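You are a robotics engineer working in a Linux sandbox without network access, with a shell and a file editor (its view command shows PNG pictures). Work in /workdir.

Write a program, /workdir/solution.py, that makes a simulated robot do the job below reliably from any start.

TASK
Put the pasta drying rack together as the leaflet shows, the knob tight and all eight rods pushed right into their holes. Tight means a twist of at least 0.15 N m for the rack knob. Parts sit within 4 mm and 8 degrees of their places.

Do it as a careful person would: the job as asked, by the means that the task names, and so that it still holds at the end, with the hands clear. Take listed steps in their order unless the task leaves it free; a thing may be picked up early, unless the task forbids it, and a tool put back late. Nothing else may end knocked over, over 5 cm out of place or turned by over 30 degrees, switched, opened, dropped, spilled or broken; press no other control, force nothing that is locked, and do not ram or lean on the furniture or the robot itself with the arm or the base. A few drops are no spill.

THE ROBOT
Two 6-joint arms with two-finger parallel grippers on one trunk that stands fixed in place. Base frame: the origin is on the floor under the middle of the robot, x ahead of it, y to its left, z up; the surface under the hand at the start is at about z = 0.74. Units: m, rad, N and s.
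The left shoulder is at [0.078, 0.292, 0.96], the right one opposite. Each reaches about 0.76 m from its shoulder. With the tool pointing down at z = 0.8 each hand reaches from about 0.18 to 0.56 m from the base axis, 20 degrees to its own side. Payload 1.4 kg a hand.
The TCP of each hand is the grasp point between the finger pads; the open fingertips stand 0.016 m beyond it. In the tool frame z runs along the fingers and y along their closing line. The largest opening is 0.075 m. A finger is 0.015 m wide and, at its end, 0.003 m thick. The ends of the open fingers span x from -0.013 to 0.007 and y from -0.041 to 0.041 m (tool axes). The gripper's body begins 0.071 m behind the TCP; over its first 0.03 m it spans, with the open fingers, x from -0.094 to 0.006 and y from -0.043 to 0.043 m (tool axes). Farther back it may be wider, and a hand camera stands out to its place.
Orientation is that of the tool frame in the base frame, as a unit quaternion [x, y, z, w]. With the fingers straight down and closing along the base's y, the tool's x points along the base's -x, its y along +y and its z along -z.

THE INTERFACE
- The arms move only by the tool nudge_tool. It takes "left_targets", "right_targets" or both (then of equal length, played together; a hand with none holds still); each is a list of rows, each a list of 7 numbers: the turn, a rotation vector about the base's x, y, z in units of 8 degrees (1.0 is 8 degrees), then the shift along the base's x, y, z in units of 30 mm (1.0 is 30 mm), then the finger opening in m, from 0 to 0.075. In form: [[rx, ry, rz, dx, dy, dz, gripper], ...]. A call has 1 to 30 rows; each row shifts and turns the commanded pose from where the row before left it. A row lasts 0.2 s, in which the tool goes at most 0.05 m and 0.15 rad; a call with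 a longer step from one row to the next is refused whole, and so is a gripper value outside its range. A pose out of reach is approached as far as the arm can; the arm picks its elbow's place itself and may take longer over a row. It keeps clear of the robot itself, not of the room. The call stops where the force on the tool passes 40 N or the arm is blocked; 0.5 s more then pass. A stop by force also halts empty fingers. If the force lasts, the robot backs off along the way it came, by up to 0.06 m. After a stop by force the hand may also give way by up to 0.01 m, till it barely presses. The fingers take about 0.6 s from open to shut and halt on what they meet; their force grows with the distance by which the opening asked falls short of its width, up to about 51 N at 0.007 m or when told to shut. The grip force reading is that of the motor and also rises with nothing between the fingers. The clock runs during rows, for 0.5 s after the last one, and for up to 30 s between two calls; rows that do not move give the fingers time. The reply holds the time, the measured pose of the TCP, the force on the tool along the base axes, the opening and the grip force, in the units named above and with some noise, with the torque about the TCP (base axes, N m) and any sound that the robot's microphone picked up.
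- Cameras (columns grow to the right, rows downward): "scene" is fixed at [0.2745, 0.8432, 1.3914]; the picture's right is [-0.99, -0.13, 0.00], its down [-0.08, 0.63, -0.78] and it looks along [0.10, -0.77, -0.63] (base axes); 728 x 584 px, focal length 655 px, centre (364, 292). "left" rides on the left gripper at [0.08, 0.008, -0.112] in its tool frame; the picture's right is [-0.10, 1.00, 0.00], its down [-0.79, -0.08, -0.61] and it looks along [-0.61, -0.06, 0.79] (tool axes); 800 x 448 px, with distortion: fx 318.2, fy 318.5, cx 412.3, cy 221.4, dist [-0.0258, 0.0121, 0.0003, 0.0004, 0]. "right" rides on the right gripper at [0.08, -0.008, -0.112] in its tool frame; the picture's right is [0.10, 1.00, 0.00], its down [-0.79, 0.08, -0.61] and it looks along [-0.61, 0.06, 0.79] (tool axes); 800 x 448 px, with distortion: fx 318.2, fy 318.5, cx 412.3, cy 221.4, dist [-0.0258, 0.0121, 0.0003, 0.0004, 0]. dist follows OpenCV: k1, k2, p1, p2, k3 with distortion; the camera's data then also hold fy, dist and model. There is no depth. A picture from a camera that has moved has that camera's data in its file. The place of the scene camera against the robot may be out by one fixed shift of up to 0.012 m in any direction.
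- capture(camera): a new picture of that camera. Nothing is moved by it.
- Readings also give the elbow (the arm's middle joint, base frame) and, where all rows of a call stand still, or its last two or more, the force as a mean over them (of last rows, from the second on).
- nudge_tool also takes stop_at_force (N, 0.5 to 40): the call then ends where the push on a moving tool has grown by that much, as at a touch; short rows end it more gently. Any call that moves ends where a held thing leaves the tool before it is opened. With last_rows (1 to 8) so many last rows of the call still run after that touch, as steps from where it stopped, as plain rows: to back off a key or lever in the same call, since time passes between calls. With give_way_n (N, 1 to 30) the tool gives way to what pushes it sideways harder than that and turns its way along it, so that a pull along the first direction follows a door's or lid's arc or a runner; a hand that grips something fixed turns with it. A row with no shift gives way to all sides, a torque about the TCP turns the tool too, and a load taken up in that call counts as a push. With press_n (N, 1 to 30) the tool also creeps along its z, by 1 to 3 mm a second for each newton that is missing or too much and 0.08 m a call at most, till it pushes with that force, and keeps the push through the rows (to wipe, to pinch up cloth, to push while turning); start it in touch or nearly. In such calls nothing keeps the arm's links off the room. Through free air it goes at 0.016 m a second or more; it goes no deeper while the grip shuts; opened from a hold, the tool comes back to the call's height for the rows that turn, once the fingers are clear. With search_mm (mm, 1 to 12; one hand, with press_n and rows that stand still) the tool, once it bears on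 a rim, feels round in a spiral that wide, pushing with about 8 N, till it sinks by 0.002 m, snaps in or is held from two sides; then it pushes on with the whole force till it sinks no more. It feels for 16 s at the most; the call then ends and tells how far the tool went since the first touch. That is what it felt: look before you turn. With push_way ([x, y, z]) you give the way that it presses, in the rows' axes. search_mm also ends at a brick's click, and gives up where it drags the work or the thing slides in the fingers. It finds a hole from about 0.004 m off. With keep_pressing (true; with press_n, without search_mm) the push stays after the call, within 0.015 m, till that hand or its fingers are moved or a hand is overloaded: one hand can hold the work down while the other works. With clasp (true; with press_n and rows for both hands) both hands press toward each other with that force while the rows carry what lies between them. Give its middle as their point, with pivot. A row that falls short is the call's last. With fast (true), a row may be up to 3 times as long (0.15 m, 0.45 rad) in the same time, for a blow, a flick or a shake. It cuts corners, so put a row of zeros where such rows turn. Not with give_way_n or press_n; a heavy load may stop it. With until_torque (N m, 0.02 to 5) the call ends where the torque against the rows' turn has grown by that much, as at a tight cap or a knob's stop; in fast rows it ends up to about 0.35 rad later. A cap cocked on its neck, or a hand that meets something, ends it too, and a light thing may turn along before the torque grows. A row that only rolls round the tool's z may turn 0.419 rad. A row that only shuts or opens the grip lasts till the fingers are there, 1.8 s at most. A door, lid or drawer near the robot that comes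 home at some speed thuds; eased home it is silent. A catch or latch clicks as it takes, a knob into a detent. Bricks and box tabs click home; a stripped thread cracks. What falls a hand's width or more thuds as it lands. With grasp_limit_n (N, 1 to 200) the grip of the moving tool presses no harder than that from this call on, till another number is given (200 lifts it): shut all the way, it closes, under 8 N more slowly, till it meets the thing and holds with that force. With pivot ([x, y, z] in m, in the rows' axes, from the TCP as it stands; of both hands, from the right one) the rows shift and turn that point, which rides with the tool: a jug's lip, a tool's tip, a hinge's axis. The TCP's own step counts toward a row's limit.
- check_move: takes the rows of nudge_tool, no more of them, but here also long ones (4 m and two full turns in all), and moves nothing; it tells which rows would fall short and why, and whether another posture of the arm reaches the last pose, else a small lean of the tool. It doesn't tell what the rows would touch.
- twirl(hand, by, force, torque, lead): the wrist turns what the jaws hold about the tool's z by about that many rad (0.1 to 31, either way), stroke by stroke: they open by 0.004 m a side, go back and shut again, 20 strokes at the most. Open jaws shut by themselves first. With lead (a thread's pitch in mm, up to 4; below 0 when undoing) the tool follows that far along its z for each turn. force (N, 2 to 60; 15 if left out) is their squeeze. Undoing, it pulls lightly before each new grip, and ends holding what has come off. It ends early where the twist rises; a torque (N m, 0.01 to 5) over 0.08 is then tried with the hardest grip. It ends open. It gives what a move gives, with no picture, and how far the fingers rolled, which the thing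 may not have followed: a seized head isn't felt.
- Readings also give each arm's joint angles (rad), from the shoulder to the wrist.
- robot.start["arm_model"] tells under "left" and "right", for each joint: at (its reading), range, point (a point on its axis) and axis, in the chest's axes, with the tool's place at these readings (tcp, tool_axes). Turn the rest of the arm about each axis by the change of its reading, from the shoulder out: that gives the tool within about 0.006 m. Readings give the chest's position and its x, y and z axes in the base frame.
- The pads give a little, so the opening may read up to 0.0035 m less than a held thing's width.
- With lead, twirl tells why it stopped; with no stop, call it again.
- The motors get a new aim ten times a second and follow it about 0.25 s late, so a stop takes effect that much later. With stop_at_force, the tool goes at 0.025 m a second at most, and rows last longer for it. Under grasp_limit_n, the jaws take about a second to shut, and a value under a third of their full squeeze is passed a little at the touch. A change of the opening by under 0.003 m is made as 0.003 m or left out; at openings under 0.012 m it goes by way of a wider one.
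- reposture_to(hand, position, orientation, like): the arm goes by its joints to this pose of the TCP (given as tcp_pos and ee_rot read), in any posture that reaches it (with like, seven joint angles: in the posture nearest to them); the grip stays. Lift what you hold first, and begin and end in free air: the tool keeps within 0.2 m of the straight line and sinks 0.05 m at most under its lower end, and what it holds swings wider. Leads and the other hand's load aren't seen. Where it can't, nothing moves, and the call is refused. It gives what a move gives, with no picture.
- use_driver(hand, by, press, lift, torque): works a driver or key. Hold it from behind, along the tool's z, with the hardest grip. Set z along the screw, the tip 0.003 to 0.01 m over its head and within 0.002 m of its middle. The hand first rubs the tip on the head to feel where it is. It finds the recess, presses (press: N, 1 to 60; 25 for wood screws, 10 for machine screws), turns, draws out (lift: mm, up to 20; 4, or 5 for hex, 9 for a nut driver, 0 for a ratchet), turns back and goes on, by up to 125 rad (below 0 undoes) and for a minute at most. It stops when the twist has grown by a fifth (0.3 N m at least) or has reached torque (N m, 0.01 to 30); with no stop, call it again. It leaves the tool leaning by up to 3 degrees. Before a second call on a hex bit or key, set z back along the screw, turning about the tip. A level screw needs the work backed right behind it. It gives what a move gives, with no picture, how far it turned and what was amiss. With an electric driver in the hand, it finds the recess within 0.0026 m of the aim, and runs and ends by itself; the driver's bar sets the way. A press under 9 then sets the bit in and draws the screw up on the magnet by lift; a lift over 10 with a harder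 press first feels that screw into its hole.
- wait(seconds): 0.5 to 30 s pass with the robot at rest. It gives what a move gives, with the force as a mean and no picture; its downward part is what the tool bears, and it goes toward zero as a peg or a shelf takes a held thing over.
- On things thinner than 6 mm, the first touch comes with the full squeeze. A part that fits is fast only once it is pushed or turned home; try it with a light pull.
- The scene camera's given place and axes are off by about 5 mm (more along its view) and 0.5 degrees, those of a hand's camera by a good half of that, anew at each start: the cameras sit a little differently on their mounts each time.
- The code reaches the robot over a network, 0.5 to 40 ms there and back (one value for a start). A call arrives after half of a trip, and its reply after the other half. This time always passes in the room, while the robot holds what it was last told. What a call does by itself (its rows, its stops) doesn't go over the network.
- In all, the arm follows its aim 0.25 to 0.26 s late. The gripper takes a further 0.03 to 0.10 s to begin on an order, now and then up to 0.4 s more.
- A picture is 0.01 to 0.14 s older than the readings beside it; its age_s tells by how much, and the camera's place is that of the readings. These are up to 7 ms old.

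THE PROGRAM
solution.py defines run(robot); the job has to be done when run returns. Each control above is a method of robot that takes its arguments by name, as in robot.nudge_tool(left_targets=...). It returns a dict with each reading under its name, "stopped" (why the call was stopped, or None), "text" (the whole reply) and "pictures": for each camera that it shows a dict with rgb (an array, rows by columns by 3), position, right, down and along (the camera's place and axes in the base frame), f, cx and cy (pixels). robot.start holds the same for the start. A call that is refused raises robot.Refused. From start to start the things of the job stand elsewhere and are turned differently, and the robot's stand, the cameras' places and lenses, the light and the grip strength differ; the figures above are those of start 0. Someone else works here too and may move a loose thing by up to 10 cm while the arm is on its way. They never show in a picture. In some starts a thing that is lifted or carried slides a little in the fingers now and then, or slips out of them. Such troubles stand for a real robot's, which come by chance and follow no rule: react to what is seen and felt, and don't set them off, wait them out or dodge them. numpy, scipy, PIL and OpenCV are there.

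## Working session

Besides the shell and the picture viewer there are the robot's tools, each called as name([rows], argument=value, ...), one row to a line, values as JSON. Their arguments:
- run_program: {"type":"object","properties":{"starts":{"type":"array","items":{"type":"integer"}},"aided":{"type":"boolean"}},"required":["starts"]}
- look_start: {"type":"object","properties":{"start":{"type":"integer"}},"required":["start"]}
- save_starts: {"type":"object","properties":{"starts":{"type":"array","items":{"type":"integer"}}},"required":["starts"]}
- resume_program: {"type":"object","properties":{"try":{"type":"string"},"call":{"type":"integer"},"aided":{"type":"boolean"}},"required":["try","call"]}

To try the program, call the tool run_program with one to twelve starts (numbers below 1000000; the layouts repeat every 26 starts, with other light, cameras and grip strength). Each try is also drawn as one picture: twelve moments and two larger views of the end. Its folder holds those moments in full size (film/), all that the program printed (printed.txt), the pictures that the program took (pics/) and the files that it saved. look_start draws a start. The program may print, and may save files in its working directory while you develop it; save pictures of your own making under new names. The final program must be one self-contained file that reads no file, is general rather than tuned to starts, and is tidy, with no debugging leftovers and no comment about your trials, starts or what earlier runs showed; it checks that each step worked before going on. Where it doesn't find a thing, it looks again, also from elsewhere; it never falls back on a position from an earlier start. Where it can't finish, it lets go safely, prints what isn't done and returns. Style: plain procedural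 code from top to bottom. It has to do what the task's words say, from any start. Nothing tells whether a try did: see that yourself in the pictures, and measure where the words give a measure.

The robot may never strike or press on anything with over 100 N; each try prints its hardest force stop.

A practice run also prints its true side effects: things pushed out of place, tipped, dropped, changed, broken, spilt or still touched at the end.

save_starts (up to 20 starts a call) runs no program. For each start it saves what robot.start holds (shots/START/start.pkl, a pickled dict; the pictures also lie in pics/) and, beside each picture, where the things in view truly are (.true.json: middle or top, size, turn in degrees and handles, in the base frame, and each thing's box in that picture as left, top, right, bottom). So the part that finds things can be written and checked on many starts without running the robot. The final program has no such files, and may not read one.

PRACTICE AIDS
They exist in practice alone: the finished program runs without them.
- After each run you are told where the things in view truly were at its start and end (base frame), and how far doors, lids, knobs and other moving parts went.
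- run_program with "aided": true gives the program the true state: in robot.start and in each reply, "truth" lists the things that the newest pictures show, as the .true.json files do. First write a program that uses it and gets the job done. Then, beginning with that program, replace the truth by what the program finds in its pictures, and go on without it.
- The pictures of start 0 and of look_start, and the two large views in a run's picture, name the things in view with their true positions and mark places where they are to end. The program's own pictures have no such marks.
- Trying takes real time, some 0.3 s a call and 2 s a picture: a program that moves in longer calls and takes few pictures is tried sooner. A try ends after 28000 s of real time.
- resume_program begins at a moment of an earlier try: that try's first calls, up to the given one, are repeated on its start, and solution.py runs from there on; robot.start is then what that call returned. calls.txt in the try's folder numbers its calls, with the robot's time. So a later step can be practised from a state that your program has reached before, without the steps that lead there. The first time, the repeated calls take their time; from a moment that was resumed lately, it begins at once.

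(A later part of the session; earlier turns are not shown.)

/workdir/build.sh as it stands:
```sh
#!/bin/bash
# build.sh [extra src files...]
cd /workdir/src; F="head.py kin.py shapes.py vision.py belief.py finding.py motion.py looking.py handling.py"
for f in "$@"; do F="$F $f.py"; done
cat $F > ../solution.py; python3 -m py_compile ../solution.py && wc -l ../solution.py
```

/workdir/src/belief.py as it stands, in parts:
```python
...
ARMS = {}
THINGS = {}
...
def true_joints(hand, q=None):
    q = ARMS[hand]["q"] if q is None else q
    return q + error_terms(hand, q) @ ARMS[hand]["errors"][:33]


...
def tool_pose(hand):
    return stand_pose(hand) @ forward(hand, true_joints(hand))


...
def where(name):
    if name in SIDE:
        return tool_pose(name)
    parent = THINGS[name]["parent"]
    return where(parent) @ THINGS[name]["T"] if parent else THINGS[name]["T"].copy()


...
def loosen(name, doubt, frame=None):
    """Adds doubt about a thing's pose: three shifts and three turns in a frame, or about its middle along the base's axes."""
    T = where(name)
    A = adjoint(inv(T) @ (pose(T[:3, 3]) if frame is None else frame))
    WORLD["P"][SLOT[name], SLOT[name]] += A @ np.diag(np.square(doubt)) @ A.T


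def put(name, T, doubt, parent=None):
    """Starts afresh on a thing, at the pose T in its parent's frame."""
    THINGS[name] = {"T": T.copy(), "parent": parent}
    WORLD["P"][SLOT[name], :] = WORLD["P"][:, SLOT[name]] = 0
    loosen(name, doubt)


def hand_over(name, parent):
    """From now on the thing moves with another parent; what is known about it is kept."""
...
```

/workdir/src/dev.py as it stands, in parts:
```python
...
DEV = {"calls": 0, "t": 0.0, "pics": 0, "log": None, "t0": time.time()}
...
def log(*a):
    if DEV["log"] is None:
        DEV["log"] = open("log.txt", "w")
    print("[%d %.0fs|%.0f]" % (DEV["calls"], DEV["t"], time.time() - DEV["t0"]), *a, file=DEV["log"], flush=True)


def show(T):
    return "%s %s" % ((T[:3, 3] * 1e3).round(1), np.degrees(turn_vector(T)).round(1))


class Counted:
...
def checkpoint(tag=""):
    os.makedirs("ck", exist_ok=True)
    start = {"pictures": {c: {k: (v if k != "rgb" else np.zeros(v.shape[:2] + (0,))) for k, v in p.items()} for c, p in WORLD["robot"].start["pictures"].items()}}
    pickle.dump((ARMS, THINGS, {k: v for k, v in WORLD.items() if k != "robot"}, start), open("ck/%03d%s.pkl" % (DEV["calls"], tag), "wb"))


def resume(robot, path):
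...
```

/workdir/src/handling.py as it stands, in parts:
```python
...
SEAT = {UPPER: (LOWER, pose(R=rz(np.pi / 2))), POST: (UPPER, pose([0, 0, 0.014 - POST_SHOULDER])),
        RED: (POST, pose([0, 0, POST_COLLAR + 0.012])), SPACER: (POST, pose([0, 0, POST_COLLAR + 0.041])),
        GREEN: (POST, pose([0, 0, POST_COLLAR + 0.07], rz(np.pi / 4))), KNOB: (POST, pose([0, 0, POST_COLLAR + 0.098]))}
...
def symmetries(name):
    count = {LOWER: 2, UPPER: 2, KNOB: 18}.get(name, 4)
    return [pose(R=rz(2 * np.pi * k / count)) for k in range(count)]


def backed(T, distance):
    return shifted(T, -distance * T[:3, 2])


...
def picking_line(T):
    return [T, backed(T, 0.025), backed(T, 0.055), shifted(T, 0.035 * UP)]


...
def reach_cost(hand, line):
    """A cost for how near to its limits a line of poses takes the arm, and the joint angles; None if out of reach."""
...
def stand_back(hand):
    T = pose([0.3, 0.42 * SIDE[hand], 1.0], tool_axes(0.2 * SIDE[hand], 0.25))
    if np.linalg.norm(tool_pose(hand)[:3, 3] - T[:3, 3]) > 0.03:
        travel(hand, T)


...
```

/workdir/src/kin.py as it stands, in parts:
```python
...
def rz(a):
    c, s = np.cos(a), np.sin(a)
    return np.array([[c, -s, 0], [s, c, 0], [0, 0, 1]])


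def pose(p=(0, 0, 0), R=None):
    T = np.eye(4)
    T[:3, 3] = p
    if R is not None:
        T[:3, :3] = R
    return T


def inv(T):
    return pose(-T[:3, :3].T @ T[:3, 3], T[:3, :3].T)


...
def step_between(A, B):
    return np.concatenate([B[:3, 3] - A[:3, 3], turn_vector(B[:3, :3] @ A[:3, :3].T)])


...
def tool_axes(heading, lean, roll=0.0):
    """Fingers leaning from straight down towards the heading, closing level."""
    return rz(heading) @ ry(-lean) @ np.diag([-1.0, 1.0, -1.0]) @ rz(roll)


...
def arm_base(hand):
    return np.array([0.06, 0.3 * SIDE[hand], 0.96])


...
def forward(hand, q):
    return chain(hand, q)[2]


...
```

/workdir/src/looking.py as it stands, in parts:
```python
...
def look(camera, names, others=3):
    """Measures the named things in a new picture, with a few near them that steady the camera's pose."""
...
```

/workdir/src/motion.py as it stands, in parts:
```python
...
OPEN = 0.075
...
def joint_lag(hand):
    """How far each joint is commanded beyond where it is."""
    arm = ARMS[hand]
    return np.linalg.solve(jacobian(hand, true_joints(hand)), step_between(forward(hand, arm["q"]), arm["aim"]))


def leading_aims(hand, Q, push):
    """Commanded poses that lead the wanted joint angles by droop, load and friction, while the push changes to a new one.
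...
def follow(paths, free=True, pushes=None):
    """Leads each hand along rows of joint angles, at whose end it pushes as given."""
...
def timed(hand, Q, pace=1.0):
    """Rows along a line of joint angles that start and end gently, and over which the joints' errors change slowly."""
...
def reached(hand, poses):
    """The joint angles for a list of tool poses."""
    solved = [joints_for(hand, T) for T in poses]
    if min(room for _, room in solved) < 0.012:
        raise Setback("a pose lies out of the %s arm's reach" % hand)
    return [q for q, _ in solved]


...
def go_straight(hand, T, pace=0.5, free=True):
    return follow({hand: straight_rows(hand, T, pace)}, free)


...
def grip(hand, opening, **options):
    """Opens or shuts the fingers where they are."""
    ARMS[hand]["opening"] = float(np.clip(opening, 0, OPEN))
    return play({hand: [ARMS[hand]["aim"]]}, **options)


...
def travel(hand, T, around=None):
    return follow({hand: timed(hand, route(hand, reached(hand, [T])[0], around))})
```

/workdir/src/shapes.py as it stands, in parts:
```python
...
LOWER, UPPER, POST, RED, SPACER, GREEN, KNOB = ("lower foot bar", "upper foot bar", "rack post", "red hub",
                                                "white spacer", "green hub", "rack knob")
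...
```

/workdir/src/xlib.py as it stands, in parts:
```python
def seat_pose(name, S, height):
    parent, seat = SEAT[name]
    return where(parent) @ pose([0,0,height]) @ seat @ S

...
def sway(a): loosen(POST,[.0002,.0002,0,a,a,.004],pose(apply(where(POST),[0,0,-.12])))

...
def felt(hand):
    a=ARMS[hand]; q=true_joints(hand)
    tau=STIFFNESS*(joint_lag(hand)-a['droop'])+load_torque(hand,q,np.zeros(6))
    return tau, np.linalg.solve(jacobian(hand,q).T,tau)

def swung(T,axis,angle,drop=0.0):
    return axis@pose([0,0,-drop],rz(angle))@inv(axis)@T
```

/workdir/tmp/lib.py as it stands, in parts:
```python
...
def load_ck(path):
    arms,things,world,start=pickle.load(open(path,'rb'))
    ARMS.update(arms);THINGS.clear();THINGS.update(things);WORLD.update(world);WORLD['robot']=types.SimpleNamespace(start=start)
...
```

```bash
cd /workdir; cat > src/x10.py <<'E'

def arc_rows(hand,T0,axis,a0,a1,pace=1.0):
    n=int(abs(a1-a0)/0.08)+1
    return timed(hand,[true_joints(hand)]+reached(hand,[swung(T0,axis,a) for a in np.linspace(a0,a1,n+1)[1:]]),pace)

def run(robot):
    robot=Counted(robot)
    resume(robot,'/workdir/runs/025_start0/ck/344.pkl')
    name,hand=KNOB,'right'
    G=inv(THINGS[name]['T'])
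    radial=np.arctan2(*(where(POST)[:3,3]-arm_base(hand))[1::-1])
    up=lambda: (inv(seat_pose(name,np.eye(4),0))@where(name))[2,3]
    def at(a):
        c=where(name)[:3,3]; T=pose(c)@G; heading=np.arctan2(T[1,2],T[0,2]); return swung(T,pose(c),radial-heading+a),pose(c)
    A=np.radians(52); F=np.array([0,0,-1.,0,0,0])
    follow({hand:[true_joints(hand)]*2},False)
    for k in range(32):
        grip(hand,0.046); hand_over(name,POST); h=up()
        put(name,SEAT[name][1]@pose([0,0,h]),[.0002,.0002,.0007,.003,.003,0],POST); sway(.004)
        T,axis=at(0); now=np.arctan2(tool_pose(hand)[1,2],tool_pose(hand)[0,2])-radial
        follow({hand:arc_rows(hand,T,axis,now,A)})
        if k%3==0 or h<0.002: look(hand,[name,GREEN,POST]); 
        log('STROKE',k,'h %.2f'%(up()*1e3),show(where(POST)))
        grip(hand,0); w=ARMS[hand]['width']; hand_over(name,hand)
        if up()>0.0012:
            follow({hand:arc_rows(hand,T,axis,A,-A)},False,{hand:F}); log('felt',w,felt(hand)[0])
        else:
            checkpoint()
            for a in np.linspace(A,-A,7)[:-1]:
                follow({hand:arc_rows(hand,T,axis,a,a-A/3)},False,{hand:F}); log('felt',w,felt(hand)[0],DEV['reply'][hand+'_moment'])
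                if felt(hand)[0][5]>0.25: checkpoint(); return
E
./build.sh dev xlib x10
```

```text
1857 ../solution.py
```

resume_program(try="025_start0", call=344)

```text
start 0: the program ran to its end; ended at 476 s after 15 calls; force stops 0; side effects: pasta knob is still touched; picture: runs/026_start0/film.png
truly, at the start (base frame, m): lower foot bar middle [0.451, 0.032, 0.754], turned -89.0 degrees; upper foot bar middle [0.254, -0.001, 0.754], turned 103.0 degrees; rack post middle [0.493, 0.236, 0.753], turned -76.0 degrees; red hub middle [0.571, 0.059, 0.752], turned -180.0 degrees; white spacer middle [0.557, -0.266, 0.757], turned 160.0 degrees; green hub middle [0.369, 0.117, 0.752], turned 152.0 degrees; drying rod middle [0.384, 0.4, 0.759], turned -77.0 degrees; drying rod middle [0.425, 0.41, 0.759], turned -77.0 degrees; drying rod middle [0.466, 0.42, 0.759], turned -77.0 degrees; drying rod middle [0.507, 0.429, 0.759], turned -77.0 degrees; drying rod middle [0.336, -0.217, 0.759], turned -86.0 degrees; drying rod middle [0.378, -0.214, 0.759], turned -86.0 degrees; drying rod middle [0.421, -0.211, 0.759], turned -86.0 degrees; drying rod middle [0.463, -0.209, 0.759], turned -86.0 degrees; rack knob middle [0.573, -0.055, 0.756], turned -94.0 degrees; rod rest middle [0.4, -0.213, 0.75], turned -86.0 degrees
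truly, at the end (base frame, m): lower foot bar middle [0.391, 0.024, 0.754], turned -135.0 degrees; upper foot bar middle [0.391, 0.024, 0.754], turned 135.0 degrees; rack post middle [0.39, 0.023, 0.876], turned -136.0 degrees; red hub middle [0.39, 0.023, 0.93], turned 134.0 degrees; white spacer middle [0.39, 0.022, 0.959], turned -136.0 degrees; green hub middle [0.389, 0.022, 0.988], turned -91.0 degrees; drying rod middle [0.384, 0.4, 0.759], turned -77.0 degrees; drying rod middle [0.425, 0.41, 0.759], turned -77.0 degrees; drying rod middle [0.466, 0.42, 0.759], turned -77.0 degrees; drying rod middle [0.507, 0.429, 0.759], turned -77.0 degrees; drying rod middle [0.336, -0.217, 0.759], turned -86.0 degrees; drying rod middle [0.378, -0.214, 0.759], turned -86.0 degrees; drying rod middle [0.421, -0.211, 0.759], turned -86.0 degrees; drying rod middle [0.463, -0.209, 0.759], turned -86.0 degrees; rack knob middle [0.389, 0.022, 1.021], turned 26.0 degrees; rod rest middle [0.4, -0.213, 0.75], turned -86.0 degrees
```

```bash
cd /workdir; cut -c1-130 runs/026_start0/log.txt | grep -v measure | tail -90; cd runs/026_start0; ls ck | grep -v _m
```

```text
[348 453s|34] STROKE 0 h 5.84 [397.9  28.  875.8] [ -0.1  -0.2 -45.4]
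[350 458s|41] felt 0.0299 [ 0.84  3.63 -4.05  0.78  0.29  0.66]
[352 463s|45] STROKE 1 h 3.29 [397.9  28.  875.8] [ -0.1  -0.2 -45.4]
[354 468s|52] felt 0.0301 [ 0.44  4.88 -6.38  0.98  0.14  0.59]
[357 473s|58] STROKE 2 h 0.08 [398.1  27.8 875.8] [  0.   -0.1 -45.9]
[359 476s|62] felt 0.0294 [ 0.57 -0.61  1.01  0.    0.42  0.46] [-0.05, 0.06, 0.05]
358.pkl
359.pkl
```

```bash
cd /workdir; cut -c1-230 runs/026_start0/log.txt; tail -18 runs/026_start0/calls.txt; cat > tmp/h1.py <<'E'
exec(open('/workdir/tmp/lib.py').read())
import glob
for f in ['025_start0/ck/344','026_start0/ck/348_m','026_start0/ck/357_m','026_start0/ck/358','026_start0/ck/359']:
    load_ck('/workdir/runs/'+f+'.pkl'); a=ARMS['right']
    print(f,(a['q']*1e3).round(1),'lag',(joint_lag('right')*1e3).round(1),'droop',(a['droop']*1e3).round(1),'fr',(a['friction']*1e3).round(1),'cart',step_between(forward('right',a['q']),a['aim'])*1e3)
E
OMP_NUM_THREADS=1 python3 tmp/h1.py
```

```text
[348 453s|34] measure right 0.1s KN 0.77/1.6 GR 0.76/1.3 SP 0.82/1.1 RE 0.96/0.9 r7 0.87/0.1
[348 453s|34] STROKE 0 h 5.84 [397.9  28.  875.8] [ -0.1  -0.2 -45.4]
[350 458s|41] felt 0.0299 [ 0.84  3.63 -4.05  0.78  0.29  0.66]
[352 463s|45] STROKE 1 h 3.29 [397.9  28.  875.8] [ -0.1  -0.2 -45.4]
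[354 468s|52] felt 0.0301 [ 0.44  4.88 -6.38  0.98  0.14  0.59]
[357 473s|58] measure right 0.3s KN 0.31/0.6 GR 0.77/0.5 SP 0.82/0.4 RE 0.93/0.3 r7 0.80/0.2
[357 473s|58] STROKE 2 h 0.08 [398.1  27.8 875.8] [  0.   -0.1 -45.9]
[359 476s|62] felt 0.0294 [ 0.57 -0.61  1.01  0.    0.42  0.46] [-0.05, 0.06, 0.05]
342 447.0 s nudge_tool
343 447.0 s capture
344 447.3 s capture
345 448.2 s nudge_tool
346 449.2 s nudge_tool
347 452.9 s nudge_tool
348 452.9 s capture
349 454.1 s nudge_tool
350 458.0 s nudge_tool
351 459.0 s nudge_tool
352 462.7 s nudge_tool
353 464.2 s nudge_tool
354 468.2 s nudge_tool
355 469.1 s nudge_tool
356 472.9 s nudge_tool
357 472.9 s capture
358 474.2 s nudge_tool
359 475.8 s nudge_tool
025_start0/ck/344 [ 962.   309.4 1417.   790.8 2237.9  808. ] lag [  4.2  24.3 -24.4  31.9   9.4   9.9] droop [ 0.3 -0.3 -3.6  2.3 -0.6 -0.2] fr [ 4.  13.6  8.4  5.7  3.9  3.2] cart [ -0.78    0.228  -4.711 -22.916  12.777  -7.731]
026_start0/ck/348_m [ 605.6  376.7 1328.   901.2  864.1 -808. ] lag [ -3.2  13.1 -16.3  12.6  -3.1  -1.1] droop [ 0.1 -0.1 -3.2  2.7  0.1  0.3] fr [ 4.  13.5  8.8  6.1  3.9  3. ] cart [ 1.648 -0.131 -1.113 -2.812  8.513 -1.038]
026_start0/ck/357_m [ 599.4  393.9 1328.2  911.2  842.9 -854.9] lag [ -1.9  -8.1  18.4 -41.   17.2  51. ] droop [  0.3  -5.   10.7 -17.5   2.9   7.7] fr [3.9 9.  6.9 2.2 2.4 1.9] cart [  4.237  -0.073  -0.805  -1.927   4.294 -42.598]
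026_start0/ck/358 [ 600.9  399.9 1316.   922.1  842.7 -858.9] lag [ -3.5 -14.4  31.5 -52.6  17.   55.1] droop [  0.3  -5.   10.7 -17.5   2.9   7.7] fr [3.9 9.  6.9 2.2 2.4 1.9] cart [  4.314  -0.797  -1.391   0.246   3.294 -46.835]
026_start0/ck/359 [ 641.2  233.8 1575.9  595.  1025.9 -494. ] lag [  7.4 -13.4  22.6 -18.7  44.5  53.3] droop [  0.3  -5.   10.7 -17.5   2.9   7.7] fr [3.9 9.  6.9 2.2 2.4 1.9] cart [ -0.431  -2.379  -2.676 -16.77   12.51  -55.13 ]
```

View /workdir/runs/026_start0/film.png

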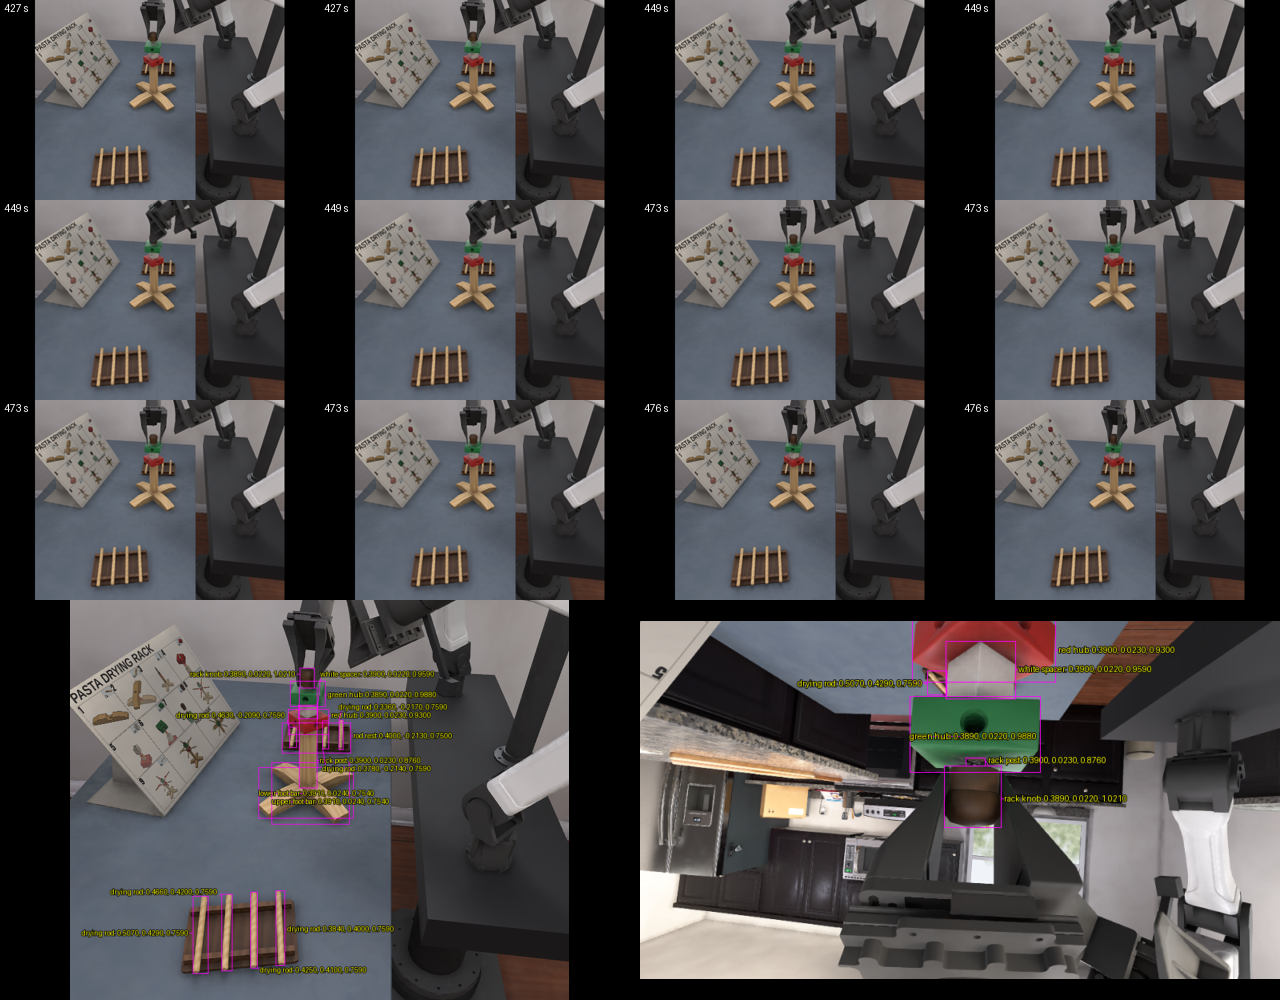

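```bash
cd /workdir; python3 - <<'E'
p='src/x10.py'; s=open(p).read()
s=s.replace("""    for k in range(32):
""","""    def check(T,axis):
        aims,_=leading_aims(hand,arc_rows(hand,T,axis,A,-A),np.zeros(6)); ps=[ARMS[hand]['aim']]+aims
        rows=[[*map(float,np.roll(step_between(a,b),3)/np.repeat([np.radians(8),.03],3)),0.046] for a,b in zip(ps,ps[1:])]
        robot.check_move(right_targets=rows)
    for k in range(32):
""")
s=s.replace("""        if k%3==0 or h<0.002:""","""        if k==0: check(T,axis); stand_back('left'); check(T,axis)
        if True:""")
open(p,'w').write(s)
E
./build.sh dev xlib x10
```

```text
1862 ../solution.py
```

resume_program(try="025_start0", call=344)

```text
start 0: the program ran to its end; ended at 857 s after 254 calls; force stops 0; side effects: none; picture: runs/027_start0/film.png
truly, at the start (base frame, m): lower foot bar middle [0.451, 0.032, 0.754], turned -89.0 degrees; upper foot bar middle [0.254, -0.001, 0.754], turned 103.0 degrees; rack post middle [0.493, 0.236, 0.753], turned -76.0 degrees; red hub middle [0.571, 0.059, 0.752], turned -180.0 degrees; white spacer middle [0.557, -0.266, 0.757], turned 160.0 degrees; green hub middle [0.369, 0.117, 0.752], turned 152.0 degrees; drying rod middle [0.384, 0.4, 0.759], turned -77.0 degrees; drying rod middle [0.425, 0.41, 0.759], turned -77.0 degrees; drying rod middle [0.466, 0.42, 0.759], turned -77.0 degrees; drying rod middle [0.507, 0.429, 0.759], turned -77.0 degrees; drying rod middle [0.336, -0.217, 0.759], turned -86.0 degrees; drying rod middle [0.378, -0.214, 0.759], turned -86.0 degrees; drying rod middle [0.421, -0.211, 0.759], turned -86.0 degrees; drying rod middle [0.463, -0.209, 0.759], turned -86.0 degrees; rack knob middle [0.573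, -0.055, 0.756], turned -94.0 degrees; rod rest middle [0.4, -0.213, 0.75], turned -86.0 degrees
truly, at the end (base frame, m): lower foot bar middle [0.409, 0.075, 0.754], turned 74.0 degrees; upper foot bar middle [0.409, 0.075, 0.754], turned -16.0 degrees; rack post middle [0.409, 0.075, 0.876], turned 74.0 degrees; red hub middle [0.409, 0.075, 0.93], turned -18.0 degrees; white spacer middle [0.409, 0.075, 0.959], turned 72.0 degrees; green hub middle [0.409, 0.075, 0.988], turned 117.0 degrees; drying rod middle [0.384, 0.4, 0.759], turned -77.0 degrees; drying rod middle [0.425, 0.41, 0.759], turned -77.0 degrees; drying rod middle [0.466, 0.42, 0.759], turned -77.0 degrees; drying rod middle [0.507, 0.429, 0.759], turned -77.0 degrees; drying rod middle [0.421, -0.211, 0.759], turned -86.0 degrees; drying rod middle [0.463, -0.209, 0.759], turned -86.0 degrees; rack knob middle [0.409, 0.075, 1.016], turned 178.0 degrees; rod rest middle [0.445, 0.415, 0.75], turned -77.0 degrees; rod rest middle [0.4, -0.213, 0.75], turned -86.0 degrees; leaflet middle [0.751, -0.07, 0.873], turned -98.0 degrees
```

```bash
cd /workdir; cut -c1-330 runs/027_start0/log.txt | grep -v measure | tail -90; cd runs/027_start0; ls ck | grep -v _m
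```

```text
[473 675s|324] felt 0.0299 [-0.02 -0.46  0.72  0.07  0.19  0.08] [-0.08, 0.1, 0.03]
[474 676s|327] felt 0.0299 [ 0.02 -0.57  1.09  0.08  0.12  0.08] [0.03, 0.03, 0.06]
[475 677s|329] felt 0.0299 [ 0.09  0.21 -0.03  0.2   0.08  0.04] [0.07, 0.06, -0.01]
[476 679s|332] felt 0.0299 [ 0.05  1.62 -1.11  0.32  0.05  0.03] [0.01, 0.03, 0.05]
[477 680s|334] felt 0.0299 [ 0.08  1.58 -0.99  0.32  0.05  0.11] [-0.01, 0.04, 0.1]
[478 681s|336] felt 0.0299 [-0.06  1.87 -1.27  0.28  0.04  0.14] [0.07, -0.07, 0.25]
[481 686s|343] STROKE 20 h -0.83 [397.2  27.1 876.2] [  0.4   0.2 -47.8]
[483 689s|347] felt 0.0299 [ 0.05 -0.37  0.67  0.06  0.16  0.2 ] [-0.05, 0.07, 0.16]
[484 690s|349] felt 0.0299 [ 0.   -0.25  0.75  0.02  0.1   0.17] [-0.11, 0.06, 0.21]
[485 691s|352] felt 0.0299 [-0.23 -0.17  0.58  0.07  0.15  0.17] [-0.07, 0.06, 0.18]
[486 693s|354] felt 0.0299 [-0.09  1.53 -0.94  0.31  0.18  0.17] [0.01, -0.08, 0.14]
[487 694s|357] felt 0.0299 [-0.08  1.4  -0.74  0.31  0.09  0.16] [-0.02, -0.06, 0.16]
[488 696s|360] felt 0.0299 [-0.04  1.61 -0.98  0.25  0.05  0.18] [0.08, -0.04, 0.18]
[491 701s|369] STROKE 21 h -1.21 [397.2  27.1 876.2] [  0.4   0.2 -47.8]
[493 703s|372] felt 0.0299 [ 0.04 -0.35  0.73  0.07  0.13  0.15] [-0.16, 0.12, 0.26]
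[494 705s|374] felt 0.0299 [ 0.08 -0.38  1.12 -0.05  0.14  0.19] [-0.15, 0.07, 0.17]
[495 706s|377] felt 0.0299 [-0.07 -0.03  0.46  0.08  0.22  0.17] [-0.02, 0.04, 0.12]
[496 708s|379] felt 0.0299 [-0.16  1.13 -0.    0.2   0.24  0.12] [0.07, -0.11, 0.16]
[497 709s|382] felt 0.0299 [ 0.02  1.43 -0.49  0.32  0.21  0.14] [0.07, -0.08, 0.16]
[498 711s|385] felt 0.0299 [-0.03  1.21 -0.15  0.22  0.05  0.11] [0.02, 0.03, 0.09]
[501 716s|392] STROKE 22 h -2.79 [397.2  27.1 876.2] [  0.4   0.2 -47.8]
[503 718s|396] felt 0.0304 [ 0.22 -0.68  1.49 -0.11  0.2   0.19] [-0.06, 0.08, 0.2]
[504 720s|399] felt 0.0304 [ 0.11  0.26  0.26 -0.    0.21  0.18] [-0.13, 0.14, 0.26]
[505 721s|401] felt 0.0304 [-0.17  0.07  0.33  0.11  0.26  0.14] [-0.02, 0.06, 0.2]
[506 722s|404] felt 0.0304 [-0.28  1.22 -0.18  0.26  0.26  0.11] [0.18, -0.07, 0.17]
[507 724s|407] felt 0.0304 [-0.31  1.58 -0.87  0.42  0.18  0.13] [0.12, -0.03, 0.23]
[508 726s|409] felt 0.0304 [ 0.09  1.91 -1.4   0.45  0.08  0.18] [0.07, -0.03, 0.17]
[511 731s|418] STROKE 23 h -2.82 [397.2  27.1 876.2] [  0.4   0.2 -47.8]
[513 734s|424] felt 0.0304 [ 0.08 -0.61  1.32 -0.04  0.2   0.18] [-0.1, 0.08, 0.15]
[514 735s|426] felt 0.0304 [-0.01 -0.33  1.17 -0.02  0.14  0.14] [-0.06, 0.12, 0.26]
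[515 737s|428] felt 0.0304 [-0.3   0.22  0.44  0.06  0.17  0.12] [-0.05, 0.11, 0.28]
[516 738s|430] felt 0.0304 [-0.3   1.53 -0.21  0.2   0.24  0.09] [0.03, 0.15, 0.2]
[517 740s|433] felt 0.0304 [-0.25  1.55 -0.42  0.3   0.23  0.06] [0.1, -0.07, 0.19]
[518 741s|436] felt 0.0304 [-0.24  1.47 -0.41  0.39  0.17  0.04] [0.13, -0.11, 0.15]
[521 746s|445] STROKE 24 h -3.35 [397.2  27.1 876.2] [  0.4   0.2 -47.8]
[523 749s|448] felt 0.0301 [-0.05 -0.27  0.38  0.16  0.2   0.16] [-0.08, -0.03, 0.16]
[524 750s|450] felt 0.0301 [-0.05 -0.11  0.44  0.15  0.1   0.23] [-0.14, 0.09, 0.2]
[525 751s|453] felt 0.0301 [-0.1  -0.08  0.57  0.11  0.12  0.24] [-0.07, 0.04, 0.22]
[526 753s|456] felt 0.0301 [-0.1   1.6  -0.81  0.34  0.1   0.16] [0.01, -0.15, 0.2]
[527 754s|458] felt 0.0301 [ 0.01  1.6  -0.84  0.36 -0.    0.19] [0.02, -0.04, 0.2]
[528 756s|460] felt 0.0301 [ 0.32  1.93 -1.27  0.33 -0.07  0.22] [0.01, -0.13, 0.2]
[531 761s|470] STROKE 25 h -3.55 [397.2  27.1 876.2] [  0.4   0.2 -47.8]
[533 763s|475] felt 0.0 [ 0.2   0.42  0.42 -0.03  0.09  0.01] [0.0, 0.04, 0.05]
[534 765s|477] felt 0.0 [-0.13  0.31  0.43  0.    0.13  0.06] [-0.02, 0.06, 0.02]
[535 766s|480] felt 0.0 [-0.15 -0.2   0.55  0.17  0.15  0.05] [0.0, 0.03, 0.06]
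[536 767s|482] felt 0.0 [-0.43  1.34  0.07  0.23  0.15  0.03] [-0.02, 0.03, 0.0]
[537 769s|485] felt 0.0 [-0.49  1.64 -0.28  0.3   0.13  0.01] [0.0, 0.03, 0.09]
[538 770s|487] felt 0.0 [-0.67  1.52  0.05  0.19  0.05  0.  ] [0.05, 0.03, 0.02]
[541 775s|496] STROKE 26 h -4.81 [397.2  27.1 876.2] [  0.4   0.2 -47.8]
[543 778s|501] felt 0.0 [ 0.32 -0.02  0.71  0.14  0.03  0.05] [-0.02, 0.02, 0.01]
[544 779s|504] felt 0.0 [ 0.02  0.24  0.28  0.19 -0.06  0.05] [-0.02, 0.05, 0.0]
[545 780s|507] felt 0.0 [ 0.02 -0.21  0.63  0.22 -0.06  0.05] [0.0, 0.02, 0.06]
[546 782s|510] felt 0.0 [-0.06  2.14 -1.07  0.43 -0.07  0.02] [0.03, -0.01, 0.03]
[547 783s|513] felt 0.0 [-0.11  2.02 -0.81  0.4  -0.08  0.08] [0.06, -0.03, 0.04]
[548 784s|515] felt 0.0 [-0.26  1.78 -0.61  0.28 -0.2   0.03] [0.02, -0.04, 0.04]
[551 790s|526] STROKE 27 h -4.50 [397.2  27.1 876.2] [  0.4   0.2 -47.8]
[553 792s|532] felt 0.0 [ 0.03 -0.46  0.57 -0.07  0.11  0.02] [-0.02, 0.08, 0.04]
[554 794s|534] felt 0.0 [-0.02 -0.44  0.47 -0.04  0.06  0.01] [-0.01, -0.02, 0.03]
[555 795s|536] felt 0.0 [-0.25 -0.6   0.19 -0.05  0.02  0.01] [-0.01, 0.03, 0.02]
[556 796s|539] felt 0.0 [-0.32  1.22 -0.82  0.13 -0.02  0.05] [0.02, -0.01, 0.06]
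[557 798s|541] felt 0.0 [-0.21  0.51 -0.31 -0.09  0.01  0.01] [0.04, -0.01, 0.04]
[558 799s|543] felt 0.0 [-0.05  0.81 -0.7  -0.07  0.04 -0.  ] [0.02, -0.04, 0.01]
[561 804s|554] STROKE 28 h -13.73 [397.2  27.1 876.2] [  0.4   0.2 -47.8]
[563 807s|560] felt 0.0 [-0.29 -0.56  0.4  -0.   -0.01 -0.01] [-0.01, 0.0, 0.05]
[564 808s|562] felt 0.0 [-0.21 -0.71  1.05 -0.14 -0.02  0.01] [-0.01, 0.03, 0.05]
[565 810s|565] felt 0.0 [-0.23 -0.47  0.58 -0.1  -0.02  0.06] [-0.05, 0.04, 0.03]
[566 811s|567] felt 0.0 [-0.19  0.94 -0.55  0.05  0.02  0.06] [0.02, 0.01, 0.05]
[567 812s|570] felt 0.0 [-0.05  0.91 -0.35 -0.03  0.08  0.05] [0.02, -0.01, 0.05]
[568 814s|572] felt 0.0 [-0.01  0.77 -0.09 -0.07  0.06  0.04] [0.01, 0.07, 0.04]
[571 819s|582] STROKE 29 h -13.76 [397.2  27.1 876.2] [  0.4   0.2 -47.8]
[573 822s|585] felt 0.0 [ 0.2  -0.73  0.78 -0.09  0.11  0.03] [0.0, 0.04, 0.04]
[574 823s|586] felt 0.0 [-0.09 -0.85  1.16 -0.16  0.01  0.04] [-0.05, 0.01, 0.02]
[575 824s|587] felt 0.0 [-0.11 -0.35  0.06 -0.05  0.01  0.07] [0.01, -0.01, 0.1]
[576 826s|588] felt 0.0 [-0.01  1.3  -1.14  0.08  0.05  0.07] [0.04, -0.02, 0.03]
[577 827s|588] felt 0.0 [ 0.17  1.12 -0.89  0.07  0.08  0.06] [0.04, -0.01, 0.04]
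[578 828s|590] felt 0.0 [ 0.14  1.35 -0.97  0.05  0.07  0.09] [0.04, 0.05, 0.02]
[581 834s|598] STROKE 30 h -18.39 [397.2  27.1 876.2] [  0.4   0.2 -47.8]
[583 836s|601] felt 0.0 [ 0.12 -0.43  0.3  -0.01  0.08  0.05] [0.0, 0.03, 0.03]
[584 838s|602] felt 0.0 [-0.   -0.68  0.63 -0.08  0.03  0.04] [-0.04, 0.06, 0.02]
[585 839s|603] felt 0.0 [-0.04 -0.45  0.45 -0.06  0.    0.07] [-0.05, 0.01, 0.03]
[586 840s|604] felt 0.0 [ 0.07  1.11 -0.57  0.05  0.05  0.05] [0.0, 0.04, 0.05]
[587 842s|605] felt 0.0 [ 0.08  1.22 -1.07  0.09  0.06  0.02] [0.06, 0.0, 0.07]
[588 843s|606] felt 0.0 [ 0.08  1.08 -0.45  0.    0.06  0.06] [0.05, -0.02, 0.05]
[591 848s|615] STROKE 31 h -20.92 [397.2  27.1 876.2] [  0.4   0.2 -47.8]
[593 851s|618] felt 0.0 [ 0.25 -0.38  0.1  -0.03  0.1   0.  ] [0.0, 0.02, 0.04]
[594 852s|619] felt 0.0 [ 0.09 -0.44  0.55 -0.09  0.05  0.05] [-0.03, 0.01, 0.02]
[595 853s|620] felt 0.0 [-0.14 -0.35  0.07 -0.02 -0.    0.02] [0.01, -0.02, 0.0]
[596 855s|621] felt 0.0 [ 0.04  1.08 -0.83  0.12  0.06  0.05] [0.01, -0.01, -0.01]
[597 856s|621] felt 0.0 [ 0.16  1.38 -1.32  0.15  0.07  0.09] [-0.04, 0.01, 0.05]
[598 858s|622] felt 0.0 [-0.22  1.02 -1.02  0.11 -0.02  0.04] [0.02, 0.04, -0.01]
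422.pkl
432.pkl
442.pkl
452.pkl
462.pkl
472.pkl
482.pkl
492.pkl
502.pkl
512.pkl
522.pkl
532.pkl
542.pkl
552.pkl
562.pkl
572.pkl
582.pkl
592.pkl
```

```bash
cd /workdir; grep TEXT runs/027_start0/log.txt | cut -c1-420 | head; grep STROKE runs/027_start0/log.txt | head -21 | cut -c1-40 | paste - - - ; grep felt runs/027_start0/log.txt | head -52 | tail -16 | cut -c1-100
```

```text
[348 453s|5] TEXT check_move right hand would fall short: row 15 (row 15: the arm would meet the other arm; short by 0.0 m and 0.052 rad; no clear posture reaches the last pose from here; it does with the tool turned by [0.052, 0.262, 0.017] rad about the base axes)
[350 456s|6] TEXT check_move every row is in reach
[351 456s|9] STROKE 0 h 5.87 [397.9  27.	[356 466s|19] STROKE 1 h 5.07 [397.9  27	[361 476s|30] STROKE 2 h 4.79 [398.1  27
[366 487s|42] STROKE 3 h 4.72 [397.8  27	[371 497s|52] STROKE 4 h 4.53 [398.   27	[376 507s|63] STROKE 5 h 4.11 [398.   27
[381 518s|76] STROKE 6 h 3.61 [398.   27	[386 528s|89] STROKE 7 h 3.48 [397.9  27	[391 539s|102] STROKE 8 h 3.24 [397.8  2
[396 549s|114] STROKE 9 h 2.74 [397.9  2	[401 559s|128] STROKE 10 h 2.41 [398.1  	[406 570s|142] STROKE 11 h 2.34 [397.9  
[411 580s|157] STROKE 12 h 2.11 [397.9  	[416 590s|173] STROKE 13 h 1.83 [397.7  	[421 600s|191] STROKE 14 h 0.84 [397.7  
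[431 614s|215] STROKE 15 h 0.71 [397.5  	[441 629s|239] STROKE 16 h 0.46 [397.4  	[451 644s|265] STROKE 17 h -0.47 [397.6 
[461 658s|292] STROKE 18 h 0.11 [397.5  	[471 672s|320] STROKE 19 h -0.66 [397.2 	[481 686s|343] STROKE 20 h -0.83 [397.2 
[457 652s|280] felt 0.0297 [ 0.09  1.6  -1.03  0.32 -0.05  0.08] [0.04, -0.04, 0.08]
[458 653s|283] felt 0.0297 [ 0.21  1.16 -0.36  0.21 -0.08  0.07] [0.04, -0.18, 0.09]
[463 660s|296] felt 0.0299 [ 0.05 -0.7   1.11  0.03  0.22  0.07] [-0.04, 0.07, 0.06]
[464 662s|299] felt 0.0299 [ 0.01 -0.57  1.06  0.07  0.14  0.07] [0.0, -0.03, 0.06]
[465 663s|302] felt 0.0299 [0.02 0.03 0.2  0.15 0.1  0.05] [0.02, 0.05, 0.06]
[466 664s|305] felt 0.0299 [ 0.19  1.62 -1.    0.27  0.12  0.03] [0.05, -0.01, 0.07]
[467 666s|308] felt 0.0299 [ 0.01  1.18 -0.28  0.21  0.05  0.05] [0.1, -0.03, 0.09]
[468 667s|311] felt 0.0299 [ 0.19  0.82  0.23  0.12  0.02 -0.01] [0.11, -0.06, 0.05]
[473 675s|324] felt 0.0299 [-0.02 -0.46  0.72  0.07  0.19  0.08] [-0.08, 0.1, 0.03]
[474 676s|327] felt 0.0299 [ 0.02 -0.57  1.09  0.08  0.12  0.08] [0.03, 0.03, 0.06]
[475 677s|329] felt 0.0299 [ 0.09  0.21 -0.03  0.2   0.08  0.04] [0.07, 0.06, -0.01]
[476 679s|332] felt 0.0299 [ 0.05  1.62 -1.11  0.32  0.05  0.03] [0.01, 0.03, 0.05]
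[477 680s|334] felt 0.0299 [ 0.08  1.58 -0.99  0.32  0.05  0.11] [-0.01, 0.04, 0.1]
[478 681s|336] felt 0.0299 [-0.06  1.87 -1.27  0.28  0.04  0.14] [0.07, -0.07, 0.25]
[483 689s|347] felt 0.0299 [ 0.05 -0.37  0.67  0.06  0.16  0.2 ] [-0.05, 0.07, 0.16]
[484 690s|349] felt 0.0299 [ 0.   -0.25  0.75  0.02  0.1   0.17] [-0.11, 0.06, 0.21]
```

```bash
cd /workdir; cat >> src/xlib.py <<'E'

def arc_rows(hand,T0,axis,a0,a1,pace=1.0):
    n=int(abs(a1-a0)/0.08)+1
    return timed(hand,[true_joints(hand)]+reached(hand,[swung(T0,axis,a) for a in np.linspace(a0,a1,n+1)[1:]]),pace)

def hold_foot(hand):
    opts=[]
    for name,S,lean in product((LOWER,UPPER),symmetries(LOWER),(35,45,52)):
        T=where(name)@S@pose([-0.08,0,0.004],tool_axes(0,np.radians(lean)))
        r=reach_cost(hand,picking_line(T)[:3])
        if r: opts.append((r[0],T))
    T=min(opts,key=lambda o:o[0])[1]
    ARMS[hand]['opening']=OPEN; travel(hand,backed(T,0.055)); look(hand,[LOWER,UPPER,POST]); log('foot',show(where(LOWER)))
    T=min([where(name)@S@pose([-0.08,0,0.004],tool_axes(0,np.radians(lean))) for name,S,lean in product((LOWER,UPPER),symmetries(LOWER),(35,45,52))],key=lambda A:np.linalg.norm(step_between(A,T)))
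    ARMS[hand]['opening']=0.06; go_straight(hand,T,0.4); grip(hand,0); log('held',ARMS[hand]['width'])
E
cat > src/x10.py <<'E'

def run(robot):
    robot=Counted(robot)
    resume(robot,'/workdir/runs/027_start0/ck/481_m.pkl')
    name,hand=KNOB,'right'
    G=pose([0,0,0.003],tool_axes(0,np.radians(48)))
    radial=np.arctan2(*(where(POST)[:3,3]-arm_base(hand))[1::-1])
    loosen(LOWER,[.003,.003,0,0,0,.04]); look(hand,[name,GREEN,POST,RED,SPACER])
    hold_foot('left')
    put(name,SEAT[name][1],[.0002,.0002,.0003,.003,.003,0],POST); sway(.004); look(hand,[name,GREEN,POST,RED]); checkpoint()
    A=np.radians(52)
    for k in range(3):
        axis=pose(where(name)[:3,3]); T=axis@pose(R=rz(radial))@G
        now=np.arctan2(tool_pose(hand)[1,2],tool_pose(hand)[0,2])-radial
        if k: follow({hand:arc_rows(hand,T,axis,now,A)})
        else: go_straight(hand,swung(T,axis,A))
        grip(hand,0); w=ARMS[hand]['width']
        for a in np.linspace(A,-A,14)[:-1]:
            follow({hand:arc_rows(hand,T,axis,a,a-A/6.5)},False); 
            log('felt %.0f %.1f'%(np.degrees(a-A/6.5),np.degrees(np.arctan2(tool_pose(hand)[1,2],tool_pose(hand)[0,2])-radial)),w,felt(hand)[0],DEV['reply'][hand+'_moment'],felt('left')[0])
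            if DEV['reply'][hand+'_moment'][2]>1.0 or 'crack' in DEV['reply']['text']: return
        grip(hand,0.046); sway(.004); loosen(LOWER,[.002,.002,0,0,0,.04]); look('left',[LOWER,UPPER,POST]); look(hand,[name,GREEN,POST,RED]); log(show(where(LOWER)),show(where(POST)))
E
./build.sh dev xlib x10
```

```text
1863 ../solution.py
```

resume_program(try="027_start0", call=481, aided=true)

```text
start 0: the program ran to its end; ended at 707 s after 17 calls; force stops 0; side effects: pasta cross is still touched; pasta knob is still touched; picture: runs/028_start0/film.png
truly, at the start (base frame, m): lower foot bar middle [0.451, 0.032, 0.754], turned -89.0 degrees; upper foot bar middle [0.254, -0.001, 0.754], turned 103.0 degrees; rack post middle [0.493, 0.236, 0.753], turned -76.0 degrees; red hub middle [0.571, 0.059, 0.752], turned -180.0 degrees; white spacer middle [0.557, -0.266, 0.757], turned 160.0 degrees; green hub middle [0.369, 0.117, 0.752], turned 152.0 degrees; drying rod middle [0.384, 0.4, 0.759], turned -77.0 degrees; drying rod middle [0.425, 0.41, 0.759], turned -77.0 degrees; drying rod middle [0.466, 0.42, 0.759], turned -77.0 degrees; drying rod middle [0.507, 0.429, 0.759], turned -77.0 degrees; drying rod middle [0.336, -0.217, 0.759], turned -86.0 degrees; drying rod middle [0.378, -0.214, 0.759], turned -86.0 degrees; drying rod middle [0.421, -0.211, 0.759], turned -86.0 degrees; drying rod middle [0.463, -0.209, 0.759], turned -86.0 degrees; rack knob middle [0.573, -0.055, 0.756], turned -94.0 degrees; rod rest middle [0.4, -0.213, 0.75], turned -86.0 degrees
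truly, at the end (base frame, m): lower foot bar middle [0.383, 0.019, 0.754], turned -146.0 degrees; upper foot bar middle [0.383, 0.019, 0.754], turned 124.0 degrees; rack post middle [0.382, 0.023, 0.877], turned -149.0 degrees; red hub middle [0.382, 0.024, 0.93], turned 119.0 degrees; white spacer middle [0.382, 0.025, 0.959], turned -150.0 degrees; green hub middle [0.382, 0.026, 0.988], turned -106.0 degrees; drying rod middle [0.384, 0.4, 0.759], turned -77.0 degrees; drying rod middle [0.425, 0.41, 0.759], turned -77.0 degrees; drying rod middle [0.466, 0.42, 0.759], turned -77.0 degrees; drying rod middle [0.507, 0.429, 0.759], turned -77.0 degrees; drying rod middle [0.421, -0.211, 0.759], turned -86.0 degrees; drying rod middle [0.463, -0.209, 0.759], turned -86.0 degrees; rack knob middle [0.382, 0.027, 1.016], turned -92.0 degrees; rod rest middle [0.4, -0.213, 0.75], turned -86.0 degrees; rod rest middle [0.445, 0.415, 0.75], turned -77.0 degrees; leaflet middle [0.751, -0.07, 0.873], turned -98.0 degrees
```

```bash
cd /workdir; cut -c1-170 runs/028_start0/log.txt | tail -60; cd runs/028_start0; ls ck | grep -v _m
```

```text
[482 0s|312] measure right 0.2s KN 0.63/3.0 GR 0.78/3.0 RE 0.92/3.0 SP 0.82/3.0 r7 0.88/0.5 r6 0.87/0.6 r5 0.91/0.6
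[482 0s|312] route left to [323. 115. 798.] 0.2s 54 gap 27
[484 690s|315] measure left 0.1s LO 0.96/2.3 UP 0.99/2.3 PO 0.84/1.0 r2 0.88/0.9 r1 0.86/1.0
[484 690s|315] foot [394.3  26.4 753.8] [-0.2  0.  37.4]
[486 693s|319] held 0.0396
[487 693s|320] measure right 0.2s KN 0.67/0.5 GR 0.81/0.4 RE 0.93/0.4 SP 0.82/0.4 r7 0.87/0.2 r6 0.91/0.2
[490 697s|326] felt 44 44.2 0.0301 [ 0.39 -0.65  0.47 -0.1   0.09  0.24] [-0.17, 0.07, 0.24] [ 0.14  0.64 -0.48 -0.06  0.05  0.06]
[491 698s|328] felt 36 36.6 0.0301 [ 0.12 -0.85  0.84 -0.17  0.1   0.3 ] [-0.1, 0.0, 0.38] [ 0.14  0.6  -0.4  -0.06  0.05  0.06]
[492 699s|330] felt 28 29.1 0.0301 [ 0.3  -0.91  0.97 -0.2   0.18  0.4 ] [-0.18, 0.04, 0.41] [ 0.14  0.6  -0.39 -0.06  0.05  0.08]
[493 700s|332] felt 20 21.4 0.0301 [-0.04 -0.81  0.96 -0.23  0.17  0.51] [-0.07, 0.04, 0.55] [ 0.02  0.61 -0.39 -0.07  0.1   0.18]
[494 701s|334] felt 12 14.0 0.0301 [ 0.   -0.76  0.9  -0.22  0.25  0.61] [-0.13, 0.01, 0.61] [ 0.04  0.62 -0.34 -0.09  0.12  0.22]
[495 703s|336] felt 4 6.6 0.0301 [-0.06 -0.93  1.01 -0.19  0.33  0.67] [-0.03, -0.07, 0.81] [ 0.03  0.61 -0.34 -0.09  0.16  0.29]
[496 704s|339] felt -4 -0.7 0.0301 [-0.04  1.27 -0.69 -0.03  0.42  0.76] [0.09, -0.06, 0.87] [ 0.05  0.62 -0.3  -0.11  0.17  0.29]
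[497 705s|342] felt -12 -8.7 0.0301 [ 0.04  1.37 -0.5  -0.08  0.44  0.77] [0.02, -0.04, 0.89] [ 0.05  0.56 -0.29 -0.11  0.21  0.36]
[498 707s|344] felt -20 -16.1 0.0301 [-0.13  1.51 -0.43 -0.1   0.51  0.86] [0.1, 0.01, 1.1] [ 0.09  0.57 -0.24 -0.13  0.25  0.41]
487.pkl
```

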